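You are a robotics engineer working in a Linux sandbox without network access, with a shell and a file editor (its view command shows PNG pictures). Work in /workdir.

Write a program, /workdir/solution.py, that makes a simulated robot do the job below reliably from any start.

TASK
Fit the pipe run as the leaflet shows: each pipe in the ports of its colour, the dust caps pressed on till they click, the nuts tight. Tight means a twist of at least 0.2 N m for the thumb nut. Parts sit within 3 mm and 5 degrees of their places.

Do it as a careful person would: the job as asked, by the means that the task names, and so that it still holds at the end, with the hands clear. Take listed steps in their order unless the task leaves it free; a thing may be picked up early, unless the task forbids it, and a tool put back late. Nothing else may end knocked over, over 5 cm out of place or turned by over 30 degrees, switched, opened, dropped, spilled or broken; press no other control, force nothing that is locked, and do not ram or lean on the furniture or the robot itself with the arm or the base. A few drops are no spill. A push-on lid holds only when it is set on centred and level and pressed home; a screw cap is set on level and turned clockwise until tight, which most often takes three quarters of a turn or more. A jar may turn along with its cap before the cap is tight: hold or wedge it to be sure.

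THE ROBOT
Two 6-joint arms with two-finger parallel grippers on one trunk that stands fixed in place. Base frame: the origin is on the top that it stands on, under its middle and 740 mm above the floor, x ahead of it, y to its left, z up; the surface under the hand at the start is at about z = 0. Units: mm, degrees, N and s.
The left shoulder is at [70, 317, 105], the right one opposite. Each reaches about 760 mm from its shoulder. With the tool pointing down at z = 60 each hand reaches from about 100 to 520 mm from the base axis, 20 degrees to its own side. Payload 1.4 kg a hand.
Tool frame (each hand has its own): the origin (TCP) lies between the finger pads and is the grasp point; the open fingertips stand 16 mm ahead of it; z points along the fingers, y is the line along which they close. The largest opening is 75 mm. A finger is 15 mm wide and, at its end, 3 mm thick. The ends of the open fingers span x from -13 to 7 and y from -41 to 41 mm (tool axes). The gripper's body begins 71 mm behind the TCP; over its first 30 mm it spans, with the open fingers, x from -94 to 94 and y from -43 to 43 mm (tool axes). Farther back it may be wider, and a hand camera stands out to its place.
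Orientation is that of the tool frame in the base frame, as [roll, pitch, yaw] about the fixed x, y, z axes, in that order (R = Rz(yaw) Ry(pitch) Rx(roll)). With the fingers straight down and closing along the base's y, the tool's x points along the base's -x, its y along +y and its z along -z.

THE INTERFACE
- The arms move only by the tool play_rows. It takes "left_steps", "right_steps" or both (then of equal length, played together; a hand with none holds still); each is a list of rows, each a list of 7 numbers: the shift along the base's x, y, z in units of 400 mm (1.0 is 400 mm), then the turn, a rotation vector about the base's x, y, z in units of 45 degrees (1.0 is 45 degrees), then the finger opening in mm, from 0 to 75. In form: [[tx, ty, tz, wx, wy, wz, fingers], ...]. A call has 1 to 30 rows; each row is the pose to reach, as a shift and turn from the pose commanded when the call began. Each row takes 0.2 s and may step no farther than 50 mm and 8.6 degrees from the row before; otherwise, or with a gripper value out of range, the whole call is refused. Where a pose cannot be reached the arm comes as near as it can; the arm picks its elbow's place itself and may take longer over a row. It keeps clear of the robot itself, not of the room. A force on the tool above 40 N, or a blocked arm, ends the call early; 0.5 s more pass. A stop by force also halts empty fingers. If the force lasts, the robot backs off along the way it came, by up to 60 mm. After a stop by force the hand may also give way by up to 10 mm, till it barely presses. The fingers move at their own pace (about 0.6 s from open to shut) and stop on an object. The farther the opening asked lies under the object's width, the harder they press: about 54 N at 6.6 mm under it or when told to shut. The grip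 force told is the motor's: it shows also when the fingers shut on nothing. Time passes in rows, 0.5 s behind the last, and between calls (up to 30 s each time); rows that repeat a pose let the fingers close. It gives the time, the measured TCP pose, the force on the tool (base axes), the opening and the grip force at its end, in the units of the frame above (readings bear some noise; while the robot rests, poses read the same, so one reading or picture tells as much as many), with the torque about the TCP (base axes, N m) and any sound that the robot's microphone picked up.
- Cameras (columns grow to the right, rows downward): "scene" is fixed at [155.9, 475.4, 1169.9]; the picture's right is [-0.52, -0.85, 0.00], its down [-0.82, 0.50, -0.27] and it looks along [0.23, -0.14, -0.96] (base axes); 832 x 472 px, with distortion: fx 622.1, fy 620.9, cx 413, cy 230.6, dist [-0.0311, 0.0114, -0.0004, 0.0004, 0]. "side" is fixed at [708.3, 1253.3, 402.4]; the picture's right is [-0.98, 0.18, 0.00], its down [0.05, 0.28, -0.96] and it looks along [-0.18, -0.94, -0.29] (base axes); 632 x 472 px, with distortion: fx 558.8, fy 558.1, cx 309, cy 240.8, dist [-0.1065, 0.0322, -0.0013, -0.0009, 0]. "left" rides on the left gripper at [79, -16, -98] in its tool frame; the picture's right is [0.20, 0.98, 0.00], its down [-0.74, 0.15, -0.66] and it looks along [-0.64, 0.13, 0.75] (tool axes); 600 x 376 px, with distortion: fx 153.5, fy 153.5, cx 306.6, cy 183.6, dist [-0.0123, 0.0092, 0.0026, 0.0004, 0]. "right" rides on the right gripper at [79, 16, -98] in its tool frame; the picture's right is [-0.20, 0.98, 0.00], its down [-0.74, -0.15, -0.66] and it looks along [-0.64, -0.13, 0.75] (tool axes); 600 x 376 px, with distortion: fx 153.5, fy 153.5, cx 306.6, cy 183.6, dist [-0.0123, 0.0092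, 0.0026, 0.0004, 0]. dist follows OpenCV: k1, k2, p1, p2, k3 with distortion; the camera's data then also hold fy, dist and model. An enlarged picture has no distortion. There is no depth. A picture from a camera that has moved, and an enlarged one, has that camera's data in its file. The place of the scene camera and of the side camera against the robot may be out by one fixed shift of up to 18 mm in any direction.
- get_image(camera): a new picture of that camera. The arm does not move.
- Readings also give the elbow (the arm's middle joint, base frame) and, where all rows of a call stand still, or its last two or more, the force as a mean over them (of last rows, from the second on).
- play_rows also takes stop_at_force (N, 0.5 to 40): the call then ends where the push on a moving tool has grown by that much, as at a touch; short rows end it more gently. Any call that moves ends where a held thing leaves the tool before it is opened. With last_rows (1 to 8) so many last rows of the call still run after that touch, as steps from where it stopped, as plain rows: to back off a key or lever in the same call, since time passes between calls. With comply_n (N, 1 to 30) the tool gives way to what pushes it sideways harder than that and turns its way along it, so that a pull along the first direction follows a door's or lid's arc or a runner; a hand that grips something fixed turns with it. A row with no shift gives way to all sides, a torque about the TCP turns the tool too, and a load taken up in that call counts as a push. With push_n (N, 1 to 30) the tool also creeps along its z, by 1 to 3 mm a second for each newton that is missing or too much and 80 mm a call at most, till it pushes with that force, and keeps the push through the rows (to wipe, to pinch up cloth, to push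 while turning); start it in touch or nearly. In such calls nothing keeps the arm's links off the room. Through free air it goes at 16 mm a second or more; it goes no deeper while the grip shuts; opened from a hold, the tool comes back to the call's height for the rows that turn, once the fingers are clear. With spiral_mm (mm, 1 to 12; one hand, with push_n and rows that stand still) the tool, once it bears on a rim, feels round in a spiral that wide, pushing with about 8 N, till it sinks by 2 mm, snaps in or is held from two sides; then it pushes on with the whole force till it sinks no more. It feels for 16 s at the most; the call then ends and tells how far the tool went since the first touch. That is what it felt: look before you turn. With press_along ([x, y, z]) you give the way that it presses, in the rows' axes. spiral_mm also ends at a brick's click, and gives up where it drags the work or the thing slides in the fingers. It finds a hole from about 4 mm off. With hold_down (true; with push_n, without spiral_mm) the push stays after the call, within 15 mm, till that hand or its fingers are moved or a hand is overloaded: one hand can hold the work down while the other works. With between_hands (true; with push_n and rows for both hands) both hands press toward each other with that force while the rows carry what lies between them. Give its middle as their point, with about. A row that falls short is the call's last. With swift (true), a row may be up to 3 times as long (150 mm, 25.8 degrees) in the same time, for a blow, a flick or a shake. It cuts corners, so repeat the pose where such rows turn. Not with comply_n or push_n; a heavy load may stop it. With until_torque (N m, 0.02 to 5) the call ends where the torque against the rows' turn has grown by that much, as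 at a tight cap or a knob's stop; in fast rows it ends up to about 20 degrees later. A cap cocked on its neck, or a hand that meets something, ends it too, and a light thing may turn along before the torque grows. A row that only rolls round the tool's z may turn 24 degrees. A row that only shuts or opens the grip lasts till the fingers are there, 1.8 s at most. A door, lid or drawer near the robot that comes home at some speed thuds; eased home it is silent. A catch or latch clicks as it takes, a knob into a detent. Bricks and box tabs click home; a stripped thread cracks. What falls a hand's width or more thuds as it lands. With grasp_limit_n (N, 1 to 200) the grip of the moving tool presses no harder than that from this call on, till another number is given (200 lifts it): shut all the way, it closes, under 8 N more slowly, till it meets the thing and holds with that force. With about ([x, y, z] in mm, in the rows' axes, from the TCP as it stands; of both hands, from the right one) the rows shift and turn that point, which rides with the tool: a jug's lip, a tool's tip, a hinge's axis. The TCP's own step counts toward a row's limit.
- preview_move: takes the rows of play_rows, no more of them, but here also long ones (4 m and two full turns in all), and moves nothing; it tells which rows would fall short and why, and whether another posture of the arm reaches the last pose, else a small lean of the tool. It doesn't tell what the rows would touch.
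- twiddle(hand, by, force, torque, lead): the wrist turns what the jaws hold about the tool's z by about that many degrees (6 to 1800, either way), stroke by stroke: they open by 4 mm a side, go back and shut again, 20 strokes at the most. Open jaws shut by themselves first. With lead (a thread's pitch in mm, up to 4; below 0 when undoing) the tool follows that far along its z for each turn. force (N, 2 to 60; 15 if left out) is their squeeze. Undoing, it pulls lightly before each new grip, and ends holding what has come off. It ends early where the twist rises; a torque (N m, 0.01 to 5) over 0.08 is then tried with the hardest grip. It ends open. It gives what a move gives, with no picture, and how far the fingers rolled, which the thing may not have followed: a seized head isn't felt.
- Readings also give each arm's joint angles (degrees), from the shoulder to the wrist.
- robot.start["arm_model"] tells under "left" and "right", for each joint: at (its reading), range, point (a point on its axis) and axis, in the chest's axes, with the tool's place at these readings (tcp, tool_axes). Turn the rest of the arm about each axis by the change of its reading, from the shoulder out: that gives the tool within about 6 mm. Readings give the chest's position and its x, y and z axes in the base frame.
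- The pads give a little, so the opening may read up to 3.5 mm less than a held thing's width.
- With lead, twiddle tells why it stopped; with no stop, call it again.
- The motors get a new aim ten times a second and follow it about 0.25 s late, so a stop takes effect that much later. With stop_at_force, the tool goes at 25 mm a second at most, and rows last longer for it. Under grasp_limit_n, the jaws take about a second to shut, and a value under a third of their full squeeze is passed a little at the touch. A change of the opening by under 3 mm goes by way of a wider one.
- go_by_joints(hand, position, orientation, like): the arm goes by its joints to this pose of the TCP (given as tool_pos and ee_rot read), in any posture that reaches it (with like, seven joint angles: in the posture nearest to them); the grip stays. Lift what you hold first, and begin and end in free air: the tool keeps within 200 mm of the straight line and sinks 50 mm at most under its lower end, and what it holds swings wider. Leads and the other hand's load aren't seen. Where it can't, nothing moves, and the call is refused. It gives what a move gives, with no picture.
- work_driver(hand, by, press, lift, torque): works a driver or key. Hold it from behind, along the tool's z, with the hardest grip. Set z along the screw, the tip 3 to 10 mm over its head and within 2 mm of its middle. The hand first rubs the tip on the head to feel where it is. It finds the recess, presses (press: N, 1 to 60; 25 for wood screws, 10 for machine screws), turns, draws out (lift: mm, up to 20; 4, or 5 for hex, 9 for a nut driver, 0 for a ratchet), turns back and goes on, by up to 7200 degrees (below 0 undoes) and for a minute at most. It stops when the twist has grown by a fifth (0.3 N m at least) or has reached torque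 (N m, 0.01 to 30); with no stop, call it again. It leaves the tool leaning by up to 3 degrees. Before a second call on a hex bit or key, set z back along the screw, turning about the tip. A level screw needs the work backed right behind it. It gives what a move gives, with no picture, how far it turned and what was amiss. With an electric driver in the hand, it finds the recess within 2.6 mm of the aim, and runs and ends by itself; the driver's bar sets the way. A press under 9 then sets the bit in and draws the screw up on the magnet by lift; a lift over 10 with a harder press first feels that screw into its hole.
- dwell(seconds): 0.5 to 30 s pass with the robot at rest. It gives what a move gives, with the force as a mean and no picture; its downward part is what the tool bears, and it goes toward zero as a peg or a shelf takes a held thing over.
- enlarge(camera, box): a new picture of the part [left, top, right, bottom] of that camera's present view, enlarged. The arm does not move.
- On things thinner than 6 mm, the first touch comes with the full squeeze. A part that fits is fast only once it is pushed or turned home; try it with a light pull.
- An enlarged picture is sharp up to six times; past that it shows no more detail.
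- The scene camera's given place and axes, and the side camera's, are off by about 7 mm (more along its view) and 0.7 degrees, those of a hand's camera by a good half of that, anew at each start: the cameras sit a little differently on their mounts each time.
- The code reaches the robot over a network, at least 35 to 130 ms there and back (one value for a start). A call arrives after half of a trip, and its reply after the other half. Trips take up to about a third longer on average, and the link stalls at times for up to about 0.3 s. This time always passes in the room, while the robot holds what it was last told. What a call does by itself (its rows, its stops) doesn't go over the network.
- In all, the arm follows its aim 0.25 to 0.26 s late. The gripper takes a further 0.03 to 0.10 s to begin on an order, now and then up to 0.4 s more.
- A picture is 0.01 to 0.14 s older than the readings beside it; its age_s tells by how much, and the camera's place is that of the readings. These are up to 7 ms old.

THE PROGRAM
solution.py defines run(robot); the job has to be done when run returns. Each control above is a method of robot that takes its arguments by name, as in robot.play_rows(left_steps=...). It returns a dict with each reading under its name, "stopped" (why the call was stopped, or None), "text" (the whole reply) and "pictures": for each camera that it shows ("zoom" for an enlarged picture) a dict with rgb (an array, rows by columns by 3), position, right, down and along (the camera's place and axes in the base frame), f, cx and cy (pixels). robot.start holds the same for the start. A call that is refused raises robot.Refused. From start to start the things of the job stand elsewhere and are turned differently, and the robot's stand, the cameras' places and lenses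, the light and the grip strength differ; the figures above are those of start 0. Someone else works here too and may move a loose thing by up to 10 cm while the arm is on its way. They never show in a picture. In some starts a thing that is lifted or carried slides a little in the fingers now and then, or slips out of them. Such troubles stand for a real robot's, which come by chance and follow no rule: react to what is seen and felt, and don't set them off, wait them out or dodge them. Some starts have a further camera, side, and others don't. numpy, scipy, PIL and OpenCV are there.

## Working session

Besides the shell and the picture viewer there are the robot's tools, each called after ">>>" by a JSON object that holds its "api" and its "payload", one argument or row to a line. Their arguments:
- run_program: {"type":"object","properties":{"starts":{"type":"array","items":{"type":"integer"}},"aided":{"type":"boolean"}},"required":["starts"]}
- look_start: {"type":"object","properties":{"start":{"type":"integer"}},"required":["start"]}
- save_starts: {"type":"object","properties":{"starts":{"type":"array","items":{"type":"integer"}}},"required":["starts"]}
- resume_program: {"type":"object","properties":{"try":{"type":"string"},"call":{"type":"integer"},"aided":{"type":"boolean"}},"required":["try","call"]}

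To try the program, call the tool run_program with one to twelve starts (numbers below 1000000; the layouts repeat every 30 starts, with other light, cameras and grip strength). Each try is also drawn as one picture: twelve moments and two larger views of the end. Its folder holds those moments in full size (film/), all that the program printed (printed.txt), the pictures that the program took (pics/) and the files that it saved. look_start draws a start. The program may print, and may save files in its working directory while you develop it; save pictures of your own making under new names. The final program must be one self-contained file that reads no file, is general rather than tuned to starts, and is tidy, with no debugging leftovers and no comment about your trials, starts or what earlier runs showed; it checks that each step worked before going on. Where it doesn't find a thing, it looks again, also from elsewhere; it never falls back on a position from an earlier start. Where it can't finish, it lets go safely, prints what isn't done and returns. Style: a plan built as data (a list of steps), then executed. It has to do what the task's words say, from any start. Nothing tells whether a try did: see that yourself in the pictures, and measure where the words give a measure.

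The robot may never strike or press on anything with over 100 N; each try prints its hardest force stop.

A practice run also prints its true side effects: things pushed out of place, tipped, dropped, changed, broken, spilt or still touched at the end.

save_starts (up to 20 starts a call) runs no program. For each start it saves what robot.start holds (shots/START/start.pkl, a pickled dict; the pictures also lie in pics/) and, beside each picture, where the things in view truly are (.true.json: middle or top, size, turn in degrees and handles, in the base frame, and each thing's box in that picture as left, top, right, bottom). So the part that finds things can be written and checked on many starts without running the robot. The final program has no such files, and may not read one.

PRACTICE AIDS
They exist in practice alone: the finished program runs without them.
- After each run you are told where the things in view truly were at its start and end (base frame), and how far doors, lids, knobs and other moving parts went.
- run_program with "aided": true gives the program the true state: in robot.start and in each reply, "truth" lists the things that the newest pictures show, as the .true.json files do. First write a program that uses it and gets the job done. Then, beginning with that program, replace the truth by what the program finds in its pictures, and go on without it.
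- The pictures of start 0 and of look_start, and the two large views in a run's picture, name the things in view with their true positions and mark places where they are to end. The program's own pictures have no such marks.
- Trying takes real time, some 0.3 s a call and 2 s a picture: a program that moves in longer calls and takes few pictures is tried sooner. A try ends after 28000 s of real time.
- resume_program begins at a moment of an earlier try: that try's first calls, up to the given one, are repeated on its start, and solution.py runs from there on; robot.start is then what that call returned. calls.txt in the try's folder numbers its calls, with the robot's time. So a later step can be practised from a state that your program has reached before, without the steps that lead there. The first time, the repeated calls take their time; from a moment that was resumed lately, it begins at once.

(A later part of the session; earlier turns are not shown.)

```bash
cd /workdir && cat src/i_skills.py
```

```text
# ---------------------------------------------------------------- handling the parts

PADS = np.array([(0.0, -6.0, 9.0), (0.0, 6.0, 9.0)])
JOINT_COARSENESS = np.array([30, 0.3, 4, 0.3, 0.3, 0.1])
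SEARCH = np.array([(0, 0), (0, 0), (0, 1.5), (0, -1.5), (1.5, 0), (-1.5, 0), (0, 3), (0, -3), (2.2, 1.5), (-2.2, -1.5)])
THREAD_LENGTH, THREAD_PITCH, TIGHT = 7.0, 1.25, 0.65


class Lost(Trouble):
    """A thing is not where it was believed to be."""


def close_in(arm, errors, weight):
    """One small move that lessens errors(q), rows of x, y and z in mm, made with the joints that are best at it."""
    now = errors(arm.q)
    rates = np.stack([(errors(arm.q + 0.1 * joint) - now) / 0.1 for joint in np.eye(6)], -1)
    A, b = (rates * np.array(weight)[:, None]).reshape(-1, 6), -(now * weight).ravel()
    arm.trim(np.linalg.solve(A.T @ A + np.diag(JOINT_COARSENESS ** 2), A.T @ b))


def squared(kind, held):
    """A thing's pose in the tool once the pads have turned its sides flat against them. A pipe stays as it is."""
    if kind.stand:
        return held
    normal = held[:3, np.abs(held[1, :3]).argmax()]
    flat = np.cross(normal, (0.0, 1.0, 0.0))
    swing = turn(np.degrees(np.arcsin(np.linalg.norm(flat))) * unit(flat) * np.sign(normal[1]))
    return pose(PADS.mean(0), swing) @ pose(-PADS.mean(0)) @ held


class Handling:
    """One carry as it is done: the arm takes the thing, and sets it down or guides it onto its seat."""

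    def __init__(self, lookout, carry):
        self.lookout, self.scene, self.fixture = lookout, lookout.scene, lookout.fixture
        self.carry, self.arm, self.thing, self.kind = carry, carry.arm, carry.thing, carry.thing.kind
        self.width, self.planned = carry.grips.width, squared(self.kind, inv(carry.grip))
        self.goal, self.rise = inv(self.fixture.where()) @ carry.goal @ carry.grip @ self.planned, 0.0

    def grasp_pose(self):
        return self.thing.where() @ self.carry.turn @ self.carry.grip

    def sight(self, shift, by_colour):
        """Looks at the loose thing, which may have been moved by about this much."""
        kind, thing = self.kind, self.thing
        self.scene.loosen(thing, resting_spread(kind, thing.where(), shift, shift / 2, (1 if kind.round else 9, 1, 0.1, 0.3, 0.1, 1)))
        least, sure = (0.35, 0.7 if kind.stand else 0.52) if by_colour else (0.33 + 0.07 * (shift > 1), 0.0)
        if not self.lookout.correct(self.arm, thing, self.lookout.snap(self.arm, thing), least, sure):
            raise Lost(f"the {kind.name} is not where it was")

    def take(self):
        """Brings the hand to the loose thing, looking as it comes, and closes on it."""
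        arm = self.arm
        arm.set_grip(self.carry.grips.opening)
        self.lookout.travel(arm, arm.joints(backed(self.grasp_pose(), LOOK_FROM)))
        for _ in range(3):
            self.sight(3.0, not self.thing.examined)
            if np.linalg.norm(backed(self.grasp_pose(), LOOK_FROM)[:3, 3] - arm.where()[:3, 3]) < 8:
                break
            arm.glide(backed(self.grasp_pose(), LOOK_FROM))
        arm.glide(backed(self.grasp_pose(), LOOK_CLOSE))
        self.sight(0.4, False)
        self.grasp(self.grasp_pose(), self.carry.grip)

    def lift(self):
        self.arm.glide(raised(self.arm.where(), LIFT), stride=CREEP)

    def reach(self, tool):
        """Brings the open fingers to this pose, from behind it."""
        arm, behind = self.arm, backed(tool, LOOK_CLOSE)
        if np.linalg.norm(behind[:3, 3] - arm.where()[:3, 3]) > 6:
            arm.glide(behind, stride=8)
        for _ in range(3):
            if np.abs(place(inv(tool) @ arm.where(), PADS.mean(0))[:2]).max() > 2.5:
                close_in(arm, lambda q: place(arm.where(q), PADS) - place(behind, PADS), (0.7, 0.7, 0.7))
        arm.glide(backed(tool, 0.6 * LOOK_CLOSE), backed(tool, 1.0), stride=8)
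        for _ in range(5):
            miss = (place(arm.where(), PADS) - place(tool, PADS)).mean(0)
            dbg("grasp miss", miss, "push", arm.push())  #dbg
            if abs(miss[2]) < 1.2 and np.linalg.norm(miss) < 2.2 or arm.push() > 6:
                break
            close_in(arm, lambda q: place(arm.where(q), PADS) - place(tool, PADS), (0.7, 0.7, 0.7))
        if np.linalg.norm(miss) > 4:
            raise Trouble(f"something is in the way of the fingers at the {self.kind.name}")

    def grasp(self, tool, grip_pose):
        arm, kind = self.arm, self.kind
        self.reach(tool)
        off = nudge_of(inv(arm.where()) @ tool) * (1, 0, 1, kind.stand > 0, 1, 0)
        arm.set_grip(0)
        dbg("closed", arm.width, arm.squeeze, "off", off)  #dbg
        if not self.holding():
            raise Lost(f"the fingers missed the {kind.name}")
        self.scene.put(self.thing, nudge(off) @ squared(kind, inv(grip_pose)), arm, np.zeros((6, 6)))
        self.scene.loosen(self.thing, self.play_in_grip(1.0, 1.2) + spread_of(0, 0, 0, 0.6 * (kind.stand > 0), 0, 0))

    def holding(self):
        return abs(self.arm.width - self.width + 1) < 3.5 and self.arm.squeeze > 8

    def play_in_grip(self, shift, swing):
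        """The spread of a thing that may have slid this far between the pads, and swung about the closing line."""
        to_thing = carry_over(inv(self.thing.pose) @ pose(PADS.mean(0)))
        return to_thing @ spread_of(shift, 0.3, 0.8 * shift, 0.5, swing, 0.5) @ to_thing.T

    def check_hold(self):
        """Looks at how the thing sits in the fingers, and tells whether it has slid."""
        arm, thing, before = self.arm, self.thing, self.thing.where()
        if not self.holding():
            raise Lost(f"the {self.kind.name} slipped out")
        picture = self.lookout.snap(arm, thing, thing.kind.around(before, 8))
        fits = []
        for slack in ((3, 3), (7, 12)):
            if not fits or fits[0].support < 0.55:
                loose = self.play_in_grip(*slack) + spread_of(0, 0, 0, (slack[1] - 3) * (self.kind.stand > 0), 0, 0)
                fits.append(fit_body([self.scene.view(arm, picture, thing)], thing.solids(), before, loose))
        fit = fits[-1] if fits[-1].support > fits[0].support + 0.05 else fits[0]
        moves = place(fit.pose, self.kind.tips) - place(before, self.kind.tips)
        across = np.linalg.norm(np.cross(moves, unit(place(before, self.kind.tips) - arm.camera()[:3, 3])), axis=1).max()
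        slid = fit.support > 0.3 and across > 1.5
        dbg("hold", "across", across, "sup", fit.support, nudge_of(inv(before) @ fit.pose), "SLID" * int(slid))  #dbg
        if slid:
            self.scene.put(thing, inv(arm.where()) @ fit.pose, arm, self.play_in_grip(2, 2))
        self.lookout.correct(arm, thing, picture, 0.25)
        return slid

    def check_reach(self):
        """Makes sure that the thing, as it now sits in the fingers, is held well and can be brought to its goal."""
        off = nudge_of(pose(-PADS.mean(0)) @ self.thing.pose @ inv(self.planned) @ pose(PADS.mean(0)))
        space = Space(self.scene, self.arm, self.width + 4, (self.thing,), None, CAUTIONS[3])
        ends = self.arm.joints(np.array([self.tool_at(0), self.tool_at(self.rise + HOVER)]))
        dbg("off plan", off, "room", joint_room(ends), "gap", space.gaps(ends[0]) if joint_room(ends[0]) > -9 else None)  #dbg
        loosely = off[2] > 5 or self.kind.round and abs(off[0]) > 5
        if loosely or joint_room(ends).min() < -2 or space.gaps(ends[0]).min() < -3:
            raise Trouble(f"the {self.kind.name} sits badly in the fingers")

    def misses(self, q=None):
        """How far each tip of the held thing lies from where it is to end, in the goal's level frame."""
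        now = inv(self.fixture.where()) @ self.arm.where(q) @ self.thing.pose
        return (place(now, self.kind.tips) - place(self.goal, self.kind.tips)) @ self.kind.level_frame(self.goal)[:3, :3]

    def height(self):
        return self.misses()[:, 2].max()

    def tool_at(self, height, yaw=0.0):
        return self.fixture.where() @ raised(self.goal, height) @ flat_pose(0, 0, 0, yaw) @ inv(self.thing.pose)

    def sight_fixture(self, points):
        return self.lookout.correct(self.arm, self.fixture, self.lookout.snap(self.arm, self.fixture, points), 0.3)

    def take_aim(self):
        """Looks at the held thing and at its seat."""
        if self.check_hold():
            self.check_reach()
        points = np.vstack([self.kind.around(self.fixture.where() @ self.goal, 45), self.kind.around(self.thing.where(), 5)])
        if not self.sight_fixture(points) and not self.sight_fixture(None):
            raise Trouble("the base plate does not show where it should")

    def step_to(self, height, aside=0.0):
        wanted = np.c_[aside + np.zeros((len(self.kind.tips), 2)), np.full(len(self.kind.tips), height)]
        close_in(self.arm, lambda q: self.misses(q) - wanted, (1.0, 1.0, 0.5))
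        dbg("step", height, "miss", self.misses().ravel(), "lag", self.arm.aim - self.arm.q, "F", self.arm.force, "push", self.arm.push())  #dbg

    def line_up(self, aside):
        """Brings the tips just over their holes or pins, or this far beside them."""
        for _ in range(3):
            misses = self.misses()
            if np.abs(misses[:, :2]).max() > 5 or np.abs(misses[:, 2] - self.rise - 6).max() > 5.5:
                self.arm.glide(self.tool_at(self.rise + 7), stride=CREEP)
                self.take_aim()
        for _ in range(6):
            misses = self.misses()
            if np.abs(misses[:, :2] - aside).max() < 0.4 and np.abs(misses[:, 2] - self.rise - 2.5).max() < 2:
                break
            self.step_to(np.clip(misses[:, 2].mean(), self.rise + 2, self.rise + 3), aside)

    def sink(self, height, aside, force):
        """Lowers the thing by small steps until it is down to this height or bears on something with this force."""
        for _ in range(14):
            before = self.misses()[:, 2].mean()
            self.step_to(before - 2, aside)
            if self.height() < height or self.arm.push() > force and self.misses()[:, 2].mean() > before - 1:
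                break

    def is_over(self, seat):
        """Whether the held thing is on its holes or pins already. If so, it is to end turned as it is."""
        now = inv(self.fixture.where()) @ self.thing.where()
        goal = max(seat.pose @ self.kind.turns, key=lambda T: T[:3, 0] @ now[:3, 0])
        off = place(inv(goal) @ now, self.kind.tips) - self.kind.tips
        over = tilt_of(now) < 12 and np.abs(off[:, :2]).max() < 4 and off[:, 2].max() < seat.rise + 2
        if over:
            self.goal = goal
        return over

    def enter(self, seat, attempt):
        """Brings the thing over its seat, and tries there and then beside there, until the attempt finds no tip blocked."""
        self.rise, blocked = seat.rise, np.ones(len(self.kind.tips), bool)
        if self.is_over(seat) and not attempt(0.0).any():
            return
        self.lift()
        self.withdraw(HOVER)
        self.check_hold()
        self.check_reach()
        self.lookout.travel(self.arm, self.arm.joints(self.tool_at(self.rise + HOVER)))
        self.take_aim()
        for x, y in SEARCH:
            aside = np.c_[x + 0 * blocked, y * blocked]
            self.line_up(aside)
            blocked = attempt(aside)
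            if not blocked.any():
                return
            dbg("ON RIM", x, y, self.misses().ravel())  #dbg
            self.withdraw(7)
            self.take_aim()
        raise Trouble(f"the {self.kind.name} does not go on")

    def slip_in(self, aside):
        """Lowers the tips into their holes or over their pins, and tells which of them are blocked."""
        self.sink(self.rise - (5 if self.kind.round else 7), aside, 4.5)
        if not self.kind.round:
            self.check_hold()
        misses = self.misses()
        return (misses[:, 2] > self.rise - 4) | (np.linalg.norm(misses[:, :2], axis=1) > 4.5)

    def withdraw(self, clear):
        """Lifts the held thing until its tips are this far above their holes or pins."""
        for _ in range(8):
            misses = self.misses()
            if misses[:, 2].min() > self.rise + clear - 3 or np.abs(misses[:, :2]).max() > 15:
                break
            self.arm.glide(self.tool_at(min(self.rise + clear, misses[:, 2].mean() + 20)), stride=CREEP)

    def lower(self):
        """Slides the thing down its guides to just above its seat."""
        stalls = 0
        while self.height() > 7:
            before = self.height()
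            self.arm.glide(self.tool_at(max(2.0, before - 20)), stride=CREEP)
            dbg("lower", self.misses().ravel(), "push", self.arm.push())  #dbg
            stalls += self.height() > before - 2
            if stalls > 3:
                raise Trouble(f"the {self.kind.name} jams")

    def clicks(self):
        """What has been heard of a catch: True each time that it took, and False each time that it popped open."""
        return ["pop" not in sound for sound in self.arm.sounds if any(word in sound for word in ("snap", "click", "pop"))]

    def clicked(self):
        return self.clicks()[-1:] == [True]

    def press(self, forces, done):
        for force in forces:
            self.arm.bear(force)
            dbg("press", force, self.misses().ravel(), "F", self.arm.force, "push", self.arm.push(), self.arm.sounds)  #dbg
            if done():
                break

    def let_go(self, above=0.0):
        self.scene.put(self.thing, raised(self.goal, above), self.fixture, spread_of(0.4, 0.4, 0.7, 0.3, 0.3, 0.3))
        self.arm.bear(0)
        self.arm.set_grip(self.width + 2 * LET_GO)

    def gap_to_seat(self):
        """Draws back, and sees how far the thing stands above its seat."""
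        arm, thing = self.arm, self.thing
        for back in (LIFT, 15.0):
            arm.draw_back(back)
            self.scene.put(thing, self.goal, self.fixture, spread_of(0.5, 0.5, 3.5, 1, 1 if self.kind.round else 2, 0.3))
            oriented = self.sight_fixture(self.kind.around(thing.where(), 45))
            if (oriented or back < LIFT) and self.lookout.correct(arm, thing, self.lookout.snap(arm, thing), 0.35):
                gaps = place(inv(self.goal) @ thing.pose, self.kind.tips)[:, 2] - self.kind.tips[:, 2]
                dbg("SEATED", self.kind.name, gaps)  #dbg
                return gaps.max()
        raise Lost(f"the {self.kind.name} is not on its seat")

    def seat_with(self, seat, press_home, is_fast=lambda attempt: True):
        """Puts the thing on its seat, and takes hold of it again for as long as it is not home."""
        for attempt in range(4):
            self.enter(seat, self.slip_in)
            self.lower()
            press_home(attempt)
            held = self.thing.pose
            self.let_go()
            if self.gap_to_seat() < 2 + 0.4 * attempt and is_fast(attempt):
                self.scene.put(self.thing, self.goal, self.fixture, spread_of(0.4, 0.4, 0.7, 0.3, 0.3, 0.3))
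                return
            self.grasp(self.thing.where() @ inv(held), inv(held))
        raise Trouble(f"the {self.kind.name} does not go home")

    def push_on(self, seat):
        def press_home(attempt):
            self.press((3, 6, 10) if attempt == 0 else (6, 12, 18), lambda: attempt == 0 and self.height() < 1)
        self.seat_with(seat, press_home)

    def click_on(self, seat):
        def press_home(_):
            self.press((5, 9, 13, 18, 26), self.clicked)
            self.arm.bear(4)
        self.arm.sounds.clear()
        self.seat_with(seat, press_home, lambda attempt: self.clicked() or attempt > 1 and not self.clicks())

    def catch_thread(self, aside):
        """Rests the nut on its stud, turns it a little, and tells by a light pull whether it is still loose."""
        arm = self.arm
        self.sink(self.rise - 4, aside, 3.0)
        try:
            arm.follow([arm.joints(self.tool_at(self.height() - 3, yaw)) for yaw in np.arange(-7.5, -61, -7.5)], SLOW, 8.0)
            rest = self.height()
            arm.glide(self.tool_at(rest + 8, -60), stride=CREEP)
        except Slipped:
            return np.array([False])
        dbg("nut pulled", rest, self.height() - rest, arm.force, arm.sounds)  #dbg
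        return np.array([self.height() > rest + 4.5])

    def holds_twist(self):
        """Twists the nut with the hardest grip, and tells whether it stands against that."""
        arm = self.arm
        arm.set_grip(0)
        if not self.holding():
            raise Lost("the thumb nut is not on its stud")
        for twist in (0.6 * TIGHT, TIGHT, TIGHT, TIGHT, TIGHT):
            before = arm.q[5]  #dbg
            try:
                arm.bear(0, twist)
            except Slipped:
                return True
            dbg("twist", twist, "turned", before - arm.q[5], arm.twist())  #dbg
            if arm.twist() > 0.8 * TIGHT or arm.twist() < 0.3 * twist:
                break
        return arm.twist() > 0.6 * TIGHT

    def turn_along(self, path):
        """Turns the nut through these readings with a light grip, and tells whether it has grown stiff."""
        try:
            self.arm.follow(list(path), SLOW + 4, 8.0)
        except Slipped:
            return True
        dbg("turned", "twist", self.arm.twist(), "M", DBG["plays"][-1]["moment"], self.arm.width, self.arm.squeeze)  #dbg
        return self.arm.twist() > 0.3

    def take_up_stroke(self):
        """Brings the open fingers of the arm that turns it best around the nut. Gives the stroke in the base plate's frame."""
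        nut, opening = self.thing, self.kind.width + 2 * SIDE_ROOM
        middle = self.fixture.where() @ raised(self.goal, THREAD_LENGTH / 2)
        self.arm.draw_back(LIFT)
        strokes = {arm: best_stroke(Space(self.scene, arm, opening, (nut,)), self.kind, middle) for arm in self.scene.arms}
        self.arm = arm = max(strokes, key=lambda each: strokes[each][1] * (1.5 if each is self.arm else 1.0))
        if strokes[arm][0] is None:
            raise Trouble("no room to turn the thumb nut")
        stroke = inv(self.fixture.where()) @ strokes[arm][0]
        dbg("stroke", arm.hand, len(stroke), turn_of(stroke[0, :3, :3] @ TOOL_DOWN))  #dbg
        arm.set_grip(opening)
        self.lookout.travel(arm, arm.joints(backed(self.fixture.where() @ stroke[0], LIFT)))
        self.sight_fixture(self.kind.around(nut.where(), 70))
        self.scene.put(nut, raised(self.goal, THREAD_LENGTH), self.fixture, spread_of(0.4, 0.4, 3, 0.3, 0.3, 0.3))
        self.lookout.correct(arm, nut, self.lookout.snap(arm, nut), 0.35)
        self.reach(self.fixture.where() @ stroke[0])
        return stroke

    def tighten(self):
        """Runs the nut down stroke by stroke with a grip that slips before it can do harm, and then twists it tight."""
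        stroke, arm = self.take_up_stroke(), self.arm
        back, forth = (arm.joints(raised(self.fixture.where() @ stroke, by)) for by in (0.0, -1.0))
        turns, stiff = 0.0, False

        def step_reached():
            return int(np.abs(back - arm.q).max(1).argmin())
        while turns < THREAD_LENGTH / THREAD_PITCH + 4:
            if (stiff or turns > THREAD_LENGTH / THREAD_PITCH + 1) and self.holds_twist():
                return
            arm.set_grip(self.kind.width - 3.5)
            if not self.holding():
                raise Lost("the thumb nut is not on its stud")
            rest = forth[min(step_reached() + 1, len(forth) - 1):]
            stiff = any(self.turn_along(piece) for piece in np.array_split(rest, 1 if turns < 4.3 else (len(rest) + 8) // 9))
            turns += max(1, step_reached()) * STROKE_STEP / 360
            dbg("turns", turns, stiff)  #dbg
            arm.set_grip(self.kind.width + 2 * SIDE_ROOM)
            arm.follow(list(back[max(0, step_reached() - 1)::-1]), SLOW + 4, 8.0)
        raise Trouble("the thumb nut does not come tight")

    def screw_on(self, seat):
        self.enter(seat, self.catch_thread)
        for _ in range(3):
            self.let_go(THREAD_LENGTH)
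            tight = False
            try:
                self.tighten()
                tight = True
                self.let_go()
                if self.gap_to_seat() < 3:
                    return
            except Trouble as trouble:
                dbg("TROUBLE nut", trouble)  #dbg
                if tight and isinstance(trouble, Lost):
                    return
                if isinstance(trouble, Lost):
                    raise
                self.arm.bad_postures.append(self.arm.q)
        raise Trouble("the thumb nut does not go down tight")

    def set_down(self, upright):
        """Lowers the thing onto the bench, where it is to stand upright or else to tip over as it will."""
        arm, thing, kind = self.arm, self.thing, self.kind
        self.check_hold()
        self.lookout.travel(arm, arm.joints(self.tool_at(LIFT)))
        self.check_hold()
        arm.glide(self.tool_at(LIFT - 10), self.tool_at(5), stride=CREEP)
        self.sink(-12, self.misses()[:, :2], 2.5)
        T = thing.where()
        dbg("set down", self.misses().ravel(), tilt_of(T))  #dbg
        arm.bear(0)
        T = flat_pose(*T[:2, 3], kind.stand, yaw_of(T)) if upright else T
        self.scene.put(thing, T, None, resting_spread(kind, T, 3, 1))
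        arm.set_grip(self.width + 2 * (SIDE_ROOM if upright else LET_GO))
        arm.draw_back(LOOK_FROM)

    def put_aside(self):
        """Takes the held thing off its guides, if it is on them, and sets it down on a free spot."""
        self.withdraw(HOVER)
        self.check_hold()
        self.goal, self.rise = inv(self.fixture.where()) @ spot_for_held(self.scene, self.fixture, self.thing, self.width), 0.0
        self.set_down(False)


class Fitter(Seeker):
    """Fits the parts one after another, and picks up again after what goes wrong."""

    handling, doubted = None, ()

    def find_parts(self):
        self.survey()
        for part in self.missing():
            self.seek(part)

    def loose(self, kind):
        """The parts of this kind that are still to be fitted and whose places are known, of which there must be one."""
        wanted = [part for part in self.parts if part.kind is kind and part.parent is None]
        if not set(wanted) & set(self.scene.things):
            self.seek(wanted[0])
        if not set(wanted) & set(self.scene.things):
            self.survey()
        found = [part for part in wanted if part in self.scene.things]
        if not found:
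            raise Trouble(f"no {kind.name} was found")
        return found

    def advance(self, seat, skill):
        """Does the next carry that this seat calls for, and tells whether the seat is filled."""
        self.doubted = self.loose(seat.kind)
        carry, final = best_carry(self.scene, self.fixture, self.doubted, seat)
        dbg("carry", carry.thing.kind.name, carry.arm.hand, carry.thing.kind.families.index(carry.grips), turn_of(carry.grip[:3, :3] @ TOOL_DOWN), carry.grip[:3, 3], "from", carry.thing.where()[:3, 3].round(), "to", carry.goal[:3, 3].round(), "tilt", tilt_of(carry.goal))  #dbg
        upright = tilt_of(carry.goal) < 1 and not carry.thing.examined
        self.handling, self.doubted = Handling(self, carry), [carry.thing]
        self.handling.take()
        if final:
            skill(self.handling, seat)
        else:
            self.handling.lift()
            self.handling.set_down(upright)
        self.handling, self.doubted = None, ()
        if not final and not upright:
            self.seek(carry.thing)
        return final

    def fill(self, seat, skill):
        """Brings a part to this seat and makes it fast there."""
        mishaps = 0
        for _ in range(24):
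            try:
                self.recover(mishaps)
                if self.advance(seat, skill):
                    return
            except Trouble as trouble:
                dbg("TROUBLE", type(trouble).__name__, trouble)  #dbg
                self.arms[0].robot.get_image(camera="scene")  #dbg
                mishaps += 1 if self.handling else 3
                if mishaps > 8 or self.handling and self.handling.thing.parent is self.fixture and not isinstance(trouble, Lost):
                    raise
                if self.handling and not isinstance(trouble, Slipped):
                    self.handling.arm.bad_postures.append(self.handling.arm.q)
        raise Trouble(f"the {seat.kind.name} could not be fitted")

    def free_hand(self):
        """Empties the hand after a carry that went wrong, and draws it back."""
        arm, thing = self.handling.arm, self.handling.thing
        if thing.parent is arm and self.handling.holding():
            self.handling.put_aside()
        opening, self.handling = self.handling.width + 2 * LET_GO, None
        if thing.parent is arm:
            self.forget(thing)
        arm.set_grip(max(arm.width + 6, opening))
        if arm.where()[2, 3] < 160:
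            arm.draw_back(LIFT)

    def recover(self, mishaps):
        """Looks for what was to be carried when something went wrong, and for its neighbours too if that was not the first time."""
        if self.handling:
            self.free_hand()
        doubted, self.doubted = self.doubted, ()
        for thing in doubted:
            self.seek(thing)
            for part in self.parts * (mishaps % 2 == 0):
                if part not in doubted and part.parent is None and np.linalg.norm(part.where()[:3, 3] - thing.where()[:3, 3]) < 130:
                    self.seek(part)

    def stand_back(self):
        """Sets down what a hand still holds, and takes both hands away from the work."""
        for tidy in [self.free_hand] * bool(self.handling) + [lambda arm=arm: self.travel(arm, arm.rest) for arm in self.arms]:
            try:
                tidy()
            except Trouble as trouble:
                print(f"While standing back: {trouble}.")
```

```bash
cd /workdir && ls; ls runs 2>/dev/null | tail -5; cat t58.py; wc src/*
```

```text
build.py
cal.pkl
cal2_0.pkl
cal2_11.pkl
cal2_13.pkl
cal2_18.pkl
cal2_2.pkl
cams.pkl
dev.py
e2.py
e3.py
e4.py
e5.py
e6.py
e7.py
e8.py
e9.py
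ed.py
ex.py
exams.pkl
finger.pkl
geo0.py
mock.py
mont.py
mv.py
p1.py
p10.py
p11.py
p2.py
p3.py
p4.py
p5.py
p6.py
p7.py
p8.py
p9.py
pics
runs
shots
solution.py
src
src_013
src_014
src_017
src_018
src_019
start0
t1.py
t10.py
t11.py
t12.py
t13.py
t14.py
t15.py
t16.py
t17.py
t18.py
t19.py
t2.py
t20.py
t21.py
t22.py
t23.py
t24.py
t25.py
t26.py
t27.py
t28.py
t29.py
t3.py
t30.py
t31.py
t32.py
t33.py
t34.py
t35.py
t36.py
t37.py
t38.py
t39.py
t4.py
t40.py
t41.py
t42.py
t43.py
t44.py
t45.py
t46.py
t47.py
t48.py
t49.py
t5.py
t50.py
t51.py
t52.py
t53.py
t54.py
t55.py
t56.py
t57.py
t58.py
t59.py
t6.py
t60.py
t61.py
t62.py
t7.py
t8.py
t9.py
truth.py
v
view.py
019_start45
019_start46
019_start47
019_start48
019_start60
# summary of a full run: python3 t58.py 017
import glob,re,sys,pickle,collections
import numpy as np
for d in sorted(glob.glob(f'runs/{sys.argv[1]}_start*'),key=lambda d:int(d.split('start')[1])):
    L=open(d+'/log.txt').read().splitlines();P=pickle.load(open(d+'/log.pkl','rb'))['plays']
    heard=collections.Counter(re.sub(r'[\d.]+','',l[6:]).strip()[:22] for p in P for l in p['text'].splitlines() if l.startswith('heard'))
    tw=[];last=None
    for l in L:
        if '] twist' in l: last=l.split()[-1]
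        if 'STOPPED' in l and 'left the tool' in l: last=(last or '')+'s'
        if 'SEATED thumb' in l: tw.append(last);last=None
    seated=[float(max(map(float,re.search(r'\[([^\]]*)\]$',l).group(1).split()))) for l in L if 'SEATED' in l]
    print(d[5:],dict(heard),'twist',*tw,'rim',sum('ON RIM' in l for l in L),'seat %.1f n%d'%(max(seated),len(seated)),'Fmax %.0f'%max(np.linalg.norm(p['force']) for p in P),'carries',sum(' carry ' in l for l in L),'troubles',sum('TROUBLE' in l for l in L))
   164    803   5553 src/a_geom.py
   408   2799  21320 src/b_vision.py
   311   2628  18336 src/c_models.py
   126    721   5886 src/d_world.py
   162   1137   9040 src/e_space.py
   221   1467  11732 src/f_arm.py
   256   1609  13878 src/g_see.py
   227   1706  13812 src/g_seek.py
   239   1634  13526 src/h_plan.py
   514   2758  25891 src/i_skills.py
    99    439   4783 src/y_dbg.py
    36    185   1780 src/z_run.py
  2763  17886 145537 total
```

```bash
cd /workdir && cat src/f_arm.py; cat src/z_run.py
```

```text
# ---------------------------------------------------------------- driving an arm

IDLE_LAG, LAG_PER_LOAD = np.array([0.47, 0.42, 0.5, 0.68, 0.58, 0.62]), np.array([0, 0.08, 0.085, 0.15, 0.9, 0])
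LAG_BIAS = np.array([0, -0.13, -0.13, 0, 0, 0])
GEAR_PLAY = np.array([0.18, 0.05, 0.02, 0.05, 0.08, 0.05])
JOINT_SPRING = np.radians([80.0, 80.0, 80.0, 25.0, 10.0, 10.0])
HOME = np.array([0.0, -35.0, 110.0, 80.0, 0.0, 0.0])
REST_POSTURES = [np.array([-8.0, 105.0, 80.0, 0.0, 0.0]), HOME[1:]]
OPEN, STRETCHED = 75.0, 32.0
FAST, SLOW, CREEP = 36.0, 14.0, 6.0


class Trouble(Exception):
    """A step did not go as planned."""


class Slipped(Trouble):
    """A move ended because the held thing did not follow the fingers."""


def friction_lag(q, way):
    """How far each joint trails its aim while it turns this way (from -1 to 1)."""
    return LAG_BIAS + way * (IDLE_LAG + LAG_PER_LOAD * np.abs(weight_torques(q)))


class Arm:
    """Moves one arm along paths of joint readings, with commands that lead each joint by its friction's lag."""

    def __init__(self, robot, hand):
        self.robot, self.hand = robot, hand
        self.terms, self.parent, self.gain = ARM_TERMS.copy(), None, np.ones(3)
        self.lens = Picture(robot.start["pictures"][hand])
        self.q = self.aim = self.rest = joints_of(hand, robot.start[hand + "_joint angles"])
        self.grip, self.sounds, self.bad_postures = OPEN, [], []
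        self.read(robot.start)
        self.last_look = self.where()

    def where(self, q=None):
        """The true pose of the tool, as far as it is known."""
        q = self.q if q is None else q
        before, behind = arm_ends(self.hand, self.terms)
        return before @ forward(self.hand, q + joint_errors(q, self.terms)) @ behind

    def camera(self, q=None):
        mount = self.terms[MOUNT]
        return self.where(q) @ shifted(camera_mount(self.hand), mount[:3]) @ pose(R=turn(mount[3:]))

    def joints(self, T):
        """The readings at which the tool truly has this pose, or each of a stack of poses."""
        before, behind = arm_ends(self.hand, self.terms)
        q = inverse(self.hand, inv(before) @ T @ inv(behind))
        return q - joint_errors(q - joint_errors(q, self.terms), self.terms)

    def nearest(self, T, q):
        """Readings near q and within the joints' range that bring the tool to this place, turned as nearly right as may be."""
        exact = self.joints(T)
        if (exact > JOINT_LOW).all() and (exact < JOINT_HIGH).all():
            return exact
        best = least_squares(lambda q: nudge_of(inv(T) @ self.where(q)) * (1, 1, 1, 0.2, 0.2, 0.2),
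                             np.clip(q, JOINT_LOW + 1, JOINT_HIGH - 1), bounds=(JOINT_LOW + 0.5, JOINT_HIGH - 0.5), max_nfev=20)
        if np.linalg.norm(best.fun) > 2.5:
            raise Trouble(f"the {self.hand} arm cannot go straight on")
        return best.x

    def link_balls(self, q):
        """Balls along the upper arm (the first four), the forearm and the wrist with its motor."""
        _, places, axes = chain(self.hand, q)
        places[5] += MOTOR_OUT * axes[4]
        _, shoulder, elbow, knuckle, wrist, motor = place(arm_ends(self.hand, self.terms)[0], places)
        balls = [(*(shoulder + share * (elbow - shoulder)), 42) for share in (0.2, 0.4, 0.6, 0.8)]
        balls += [(*(elbow + share * (knuckle - elbow)), 52 if share in (0, 1) else 42) for share in (0, 0.25, 0.5, 0.75, 1)]
        return np.array(balls + [(*wrist, 42), (*motor, 48)])

    def solids(self, q=None):
        """The arm as a list of (solids, pose), for what it hides."""
        q = self.q if q is None else q
        _, (foot, shoulder, elbow, knuckle, wrist, _), axes = chain(self.hand, q)
        links = [Rod(shoulder, elbow, 40), Rod(elbow, knuckle, 40), Rod(knuckle, wrist, 36), Rod(wrist, wrist + 1.6 * MOTOR_OUT * axes[4], 36)]
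        x, y, _ = foot
        stand = [box((x - 38, x + 38), (y - 102, y + 102), (0, 4)), post(x, y, 0, 65, 40), post(x, y, 65, 150, 56)]
        return [(links + stand, arm_ends(self.hand, self.terms)[0]), (gripper_solids(self.width), self.where(q))]

    def read(self, reply):
        name = self.hand + "_"
        turned = Rotation.from_euler("xyz", reply[name + "ee_rot"], degrees=True).as_matrix()
        motors = joints_of(self.hand, reply[name + "joint angles"])
        again = inverse(self.hand, pose(reply[name + "tool_pos"], turned))
        if np.abs(again - motors).max() < 0.4:
            motors = (motors + again) / 2
        self.q = np.clip(self.q, motors - GEAR_PLAY, motors + GEAR_PLAY)
        self.width, self.squeeze = max(0.0, reply[name + "grip_width"]), reply[name + "grasp_force"]
        self.force = np.array(reply[name + "force"])
        self.sounds += [line for line in reply.get("text", "").splitlines() if line.startswith("heard")]

    def anchor(self):
        """Makes the commanded pose known, by commanding the present one outright."""
        aim = np.clip(self.q, JOINT_LOW + 1, JOINT_HIGH - 1)
        T = forward(self.hand, aim)
        angles = Rotation.from_matrix(T[:3, :3]).as_euler("xyz", degrees=True)
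        self.aim = aim
        try:
            self.read(self.robot.go_by_joints(hand=self.hand, position=list(T[:3, 3]), orientation=list(angles)))
        except self.robot.Refused:
            dbg("ANCHOR REFUSED")  #dbg
            self.play([aim])

    def play(self, aims):
        """Commands these joint angles one after another. A nearly stretched arm is given more time to settle."""
        aims = [np.clip(aim, JOINT_LOW, JOINT_HIGH) for aim in aims]
        aims += aims[-1:] * 5 * int(min(self.q[2], aims[-1][2]) < STRETCHED)
        while aims:
            aims = [q for a, b in zip([self.aim] + aims, aims) for q in self.rows_between(a, b, 46.0, 8.3)]
            origin, rows = forward(self.hand, self.aim), []
            for aim in aims[:30]:
                T = forward(self.hand, aim)
                rows.append([*(T[:3, 3] - origin[:3, 3]) / 400, *turn_of(T[:3, :3] @ origin[:3, :3].T) / 45, self.grip])
            try:
                reply = self.robot.play_rows(**{self.hand + "_steps": rows})
            except self.robot.Refused as refusal:
                raise Trouble(f"a move of the {self.hand} arm was refused: {refusal}") from None
            self.aim, aims = aim, aims[30:]
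            self.read(reply)
            dbg_play(self, reply)  #dbg
            if reply["stopped"] or "out of reach" in reply["text"]:
                dbg("STOPPED", reply["stopped"], self.force, self.width, [l[-110:] for l in reply["text"].splitlines() if "out of reach" in l])  #dbg
                self.anchor()
                why = reply["stopped"] or "would meet" in reply["text"] and "it came too near the robot itself"
                if why:
                    raise (Slipped if "left the tool" in why else Trouble)(f"the {self.hand} arm was stopped: {why}")

    def rows_between(self, a, b, stride, swing):
        """Even steps from a to b, none of which shifts the tool by more than stride or turns it by more than swing."""
        rates = np.array([jacobian(self.hand, q) @ (b - a) for q in (a, (a + b) / 2, b)])
        shift, turned = (np.linalg.norm(part, axis=1).max() for part in (rates[:, :3], rates[:, 3:]))
        count = int(max(1, np.ceil(max(shift / stride, turned / swing, np.abs(b - a).max() / swing))))
        return [a + (b - a) * (k + 1) / count for k in range(count)]

    def follow(self, path, stride=FAST, swing=None):
        """Goes through the joint readings of path, by at most stride mm and swing degrees a row."""
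        aims, last, lead = [], self.q, self.eased(0.9)
        for point in path:
            moving = np.abs(point - last) > 0.12
            lead = np.where(moving, friction_lag(point, np.sign(point - last)), lead)
            point = np.where(moving, point, last)
            aims += [q + lead for q in self.rows_between(last, point, stride, swing or min(7.0, stride / 3))]
            aims += aims[-1:] * (stride > 20)
            self.q, last = np.where(np.abs(point - last) > 1, point - lead, self.q), point
        self.play(aims + aims[-1:])
        if stride > 20 and np.abs(self.q - last).max() > 4:
            self.anchor()
            if np.abs(self.q - last).max() > 8:
                raise Trouble(f"the {self.hand} arm fell short")

    def eased(self, share):
        """The joints' present lag, cut down to this share of what friction can hold."""
        return np.clip(self.aim - self.q, friction_lag(self.q, -share), friction_lag(self.q, share))

    def glide(self, *poses, stride=SLOW):
        """Takes the tool along straight lines through these poses."""
        path = [self.q]
        for start, end in zip((self.where(),) + poses, poses):
            way = nudge_of(inv(start) @ end)
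            count = int(np.linalg.norm(way[:3]) / 18) + 1
            for k in range(count):
                path.append(self.nearest(start @ nudge(way * (k + 1) / count), path[-1]))
        self.follow(path[1:], stride)

    def draw_back(self, by):
        """Takes the tool back along its fingers, or else upward."""
        try:
            self.glide(backed(self.where(), by))
        except Trouble:
            self.glide(raised(self.where(), by))

    def trim(self, change):
        """Turns the joints by these small angles, and eases the pull on those that are to stay."""
        lag, way = self.aim - self.q, np.sign(change)
        lead = np.where(way * lag > way * friction_lag(self.q, 0.6 * way), lag, friction_lag(self.q, 0.75 * way))
        aim = self.q + np.where(np.abs(change) > 0.04, change + lead, self.eased(0.6))
        self.play([(self.aim + 2 * aim) / 3, aim, aim])

    def lead_for(self, push=0.0, twist=0.0):
        """How far each joint's aim must lead for the tool to push down (N) and to twist clockwise (N m) that hard."""
        rates = jacobian(self.hand, self.q)
        return -(np.degrees(rates[2]) / 1000 * push + rates[5] * twist) / JOINT_SPRING

    def bear(self, push=0.0, twist=0.0):
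        """Pushes and twists from where the tool is, on top of what the joints' friction takes."""
        lead = self.lead_for(push, twist)
        aim = self.q + lead + friction_lag(self.q, 0.8 * np.clip(lead / 0.4, -1, 1))
        self.play([(2 * self.aim + aim) / 3, (self.aim + 2 * aim) / 3, aim, aim])

    def push(self):
        """About how hard the tool pushes down, by how far the shoulder trails its aim."""
        return (self.aim - self.q - friction_lag(self.q, 1.0))[1] / self.lead_for(1.0)[1]

    def twist(self):
        """About how hard the tool twists clockwise, by how far the last joint trails its aim."""
        return (self.aim - self.q - friction_lag(self.q, -1.0))[5] / self.lead_for(0.0, 1.0)[5]

        self.grip = float(np.clip(opening, 0, OPEN))
        self.play([self.aim] * 3)

    def picture(self, window=(0, 0, 600, 376)):
        picture = Picture(self.robot.enlarge(camera=self.hand, box=[int(v) for v in window])["pictures"]["zoom"])
        dbg_picture(picture)  #dbg
        return picture

    def window(self, points, margin=6.0):
        """The part of the camera's view that holds those of these points that it can see."""
        uv = self.lens.pixels(place(inv(self.camera()), points))
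        uv = uv[self.lens.inside(uv, -10)]
        if not len(uv):
            raise Trouble(f"the {self.hand} camera cannot see the place")
        low, high, size = uv.min(0) - margin, uv.max(0) + margin, self.lens.size
        extent = size * np.clip(((high - low) / size).max(), 1 / 6, 1)
        corner = np.clip((low + high - extent) / 2, 0, size - extent)
        return np.r_[corner, corner + extent].round()


# ---------------------------------------------------------------- the job

PLAN = [
    ("press the dust caps on", cap_seats(), Handling.click_on),
    ("lay the black blocks", block_seats("black"), Handling.push_on),
    ("plug in the short pipes", pipe_seats("yellow", "blue", "red"), Handling.push_on),
    ("lay the brown blocks", block_seats("brown"), Handling.push_on),
    ("plug in the long pipes", pipe_seats("purple", "green"), Handling.push_on),
    ("lay the cream blocks", block_seats("cream"), Handling.push_on),
    ("tighten the thumb nuts", nut_seats(), Handling.screw_on),
]


def run(robot):
    robot = Counted(robot)  #dbg
    todo = [(name, seat, skill) for name, seats, skill in PLAN for seat in seats]
    fitter = Fitter(robot, [seat.kind for _, seat, _ in todo])
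    if RESUME:  #dbg
        fitter = dbg_load(RESUME, robot); del todo[:len(todo) - fitter.left]; fitter.get_bearings = fitter.find_parts = lambda: None  #dbg
    try:
        fitter.get_bearings()
        fitter.find_parts()
        while todo:
            fitter.left = len(todo); vars(fitter).pop("get_bearings", 0); vars(fitter).pop("find_parts", 0); dbg_snap(fitter, f"{19 - len(todo)} {todo[0][1].kind.name}")  #dbg
            _, seat, skill = todo[0]
            fitter.fill(seat, skill)
            todo.pop(0)
    except Trouble as trouble:
        print(f"Stopped, since {trouble}.")
    except Exception:  #dbg
        print(traceback.format_exc()[-400:]); dbg_save(); return  #dbg
    fitter.stand_back()
    print("Not done: " + "; ".join(dict.fromkeys(name for name, _, _ in todo)) + "." if todo else "The pipe run is fitted.")
    print(19 - len(todo), DBG["t"], DBG["pics"], round(time.time() - DBG["wall"]), sum("TROUBLE" in l for l in DBG["lines"])); dbg_save()  #dbg
```

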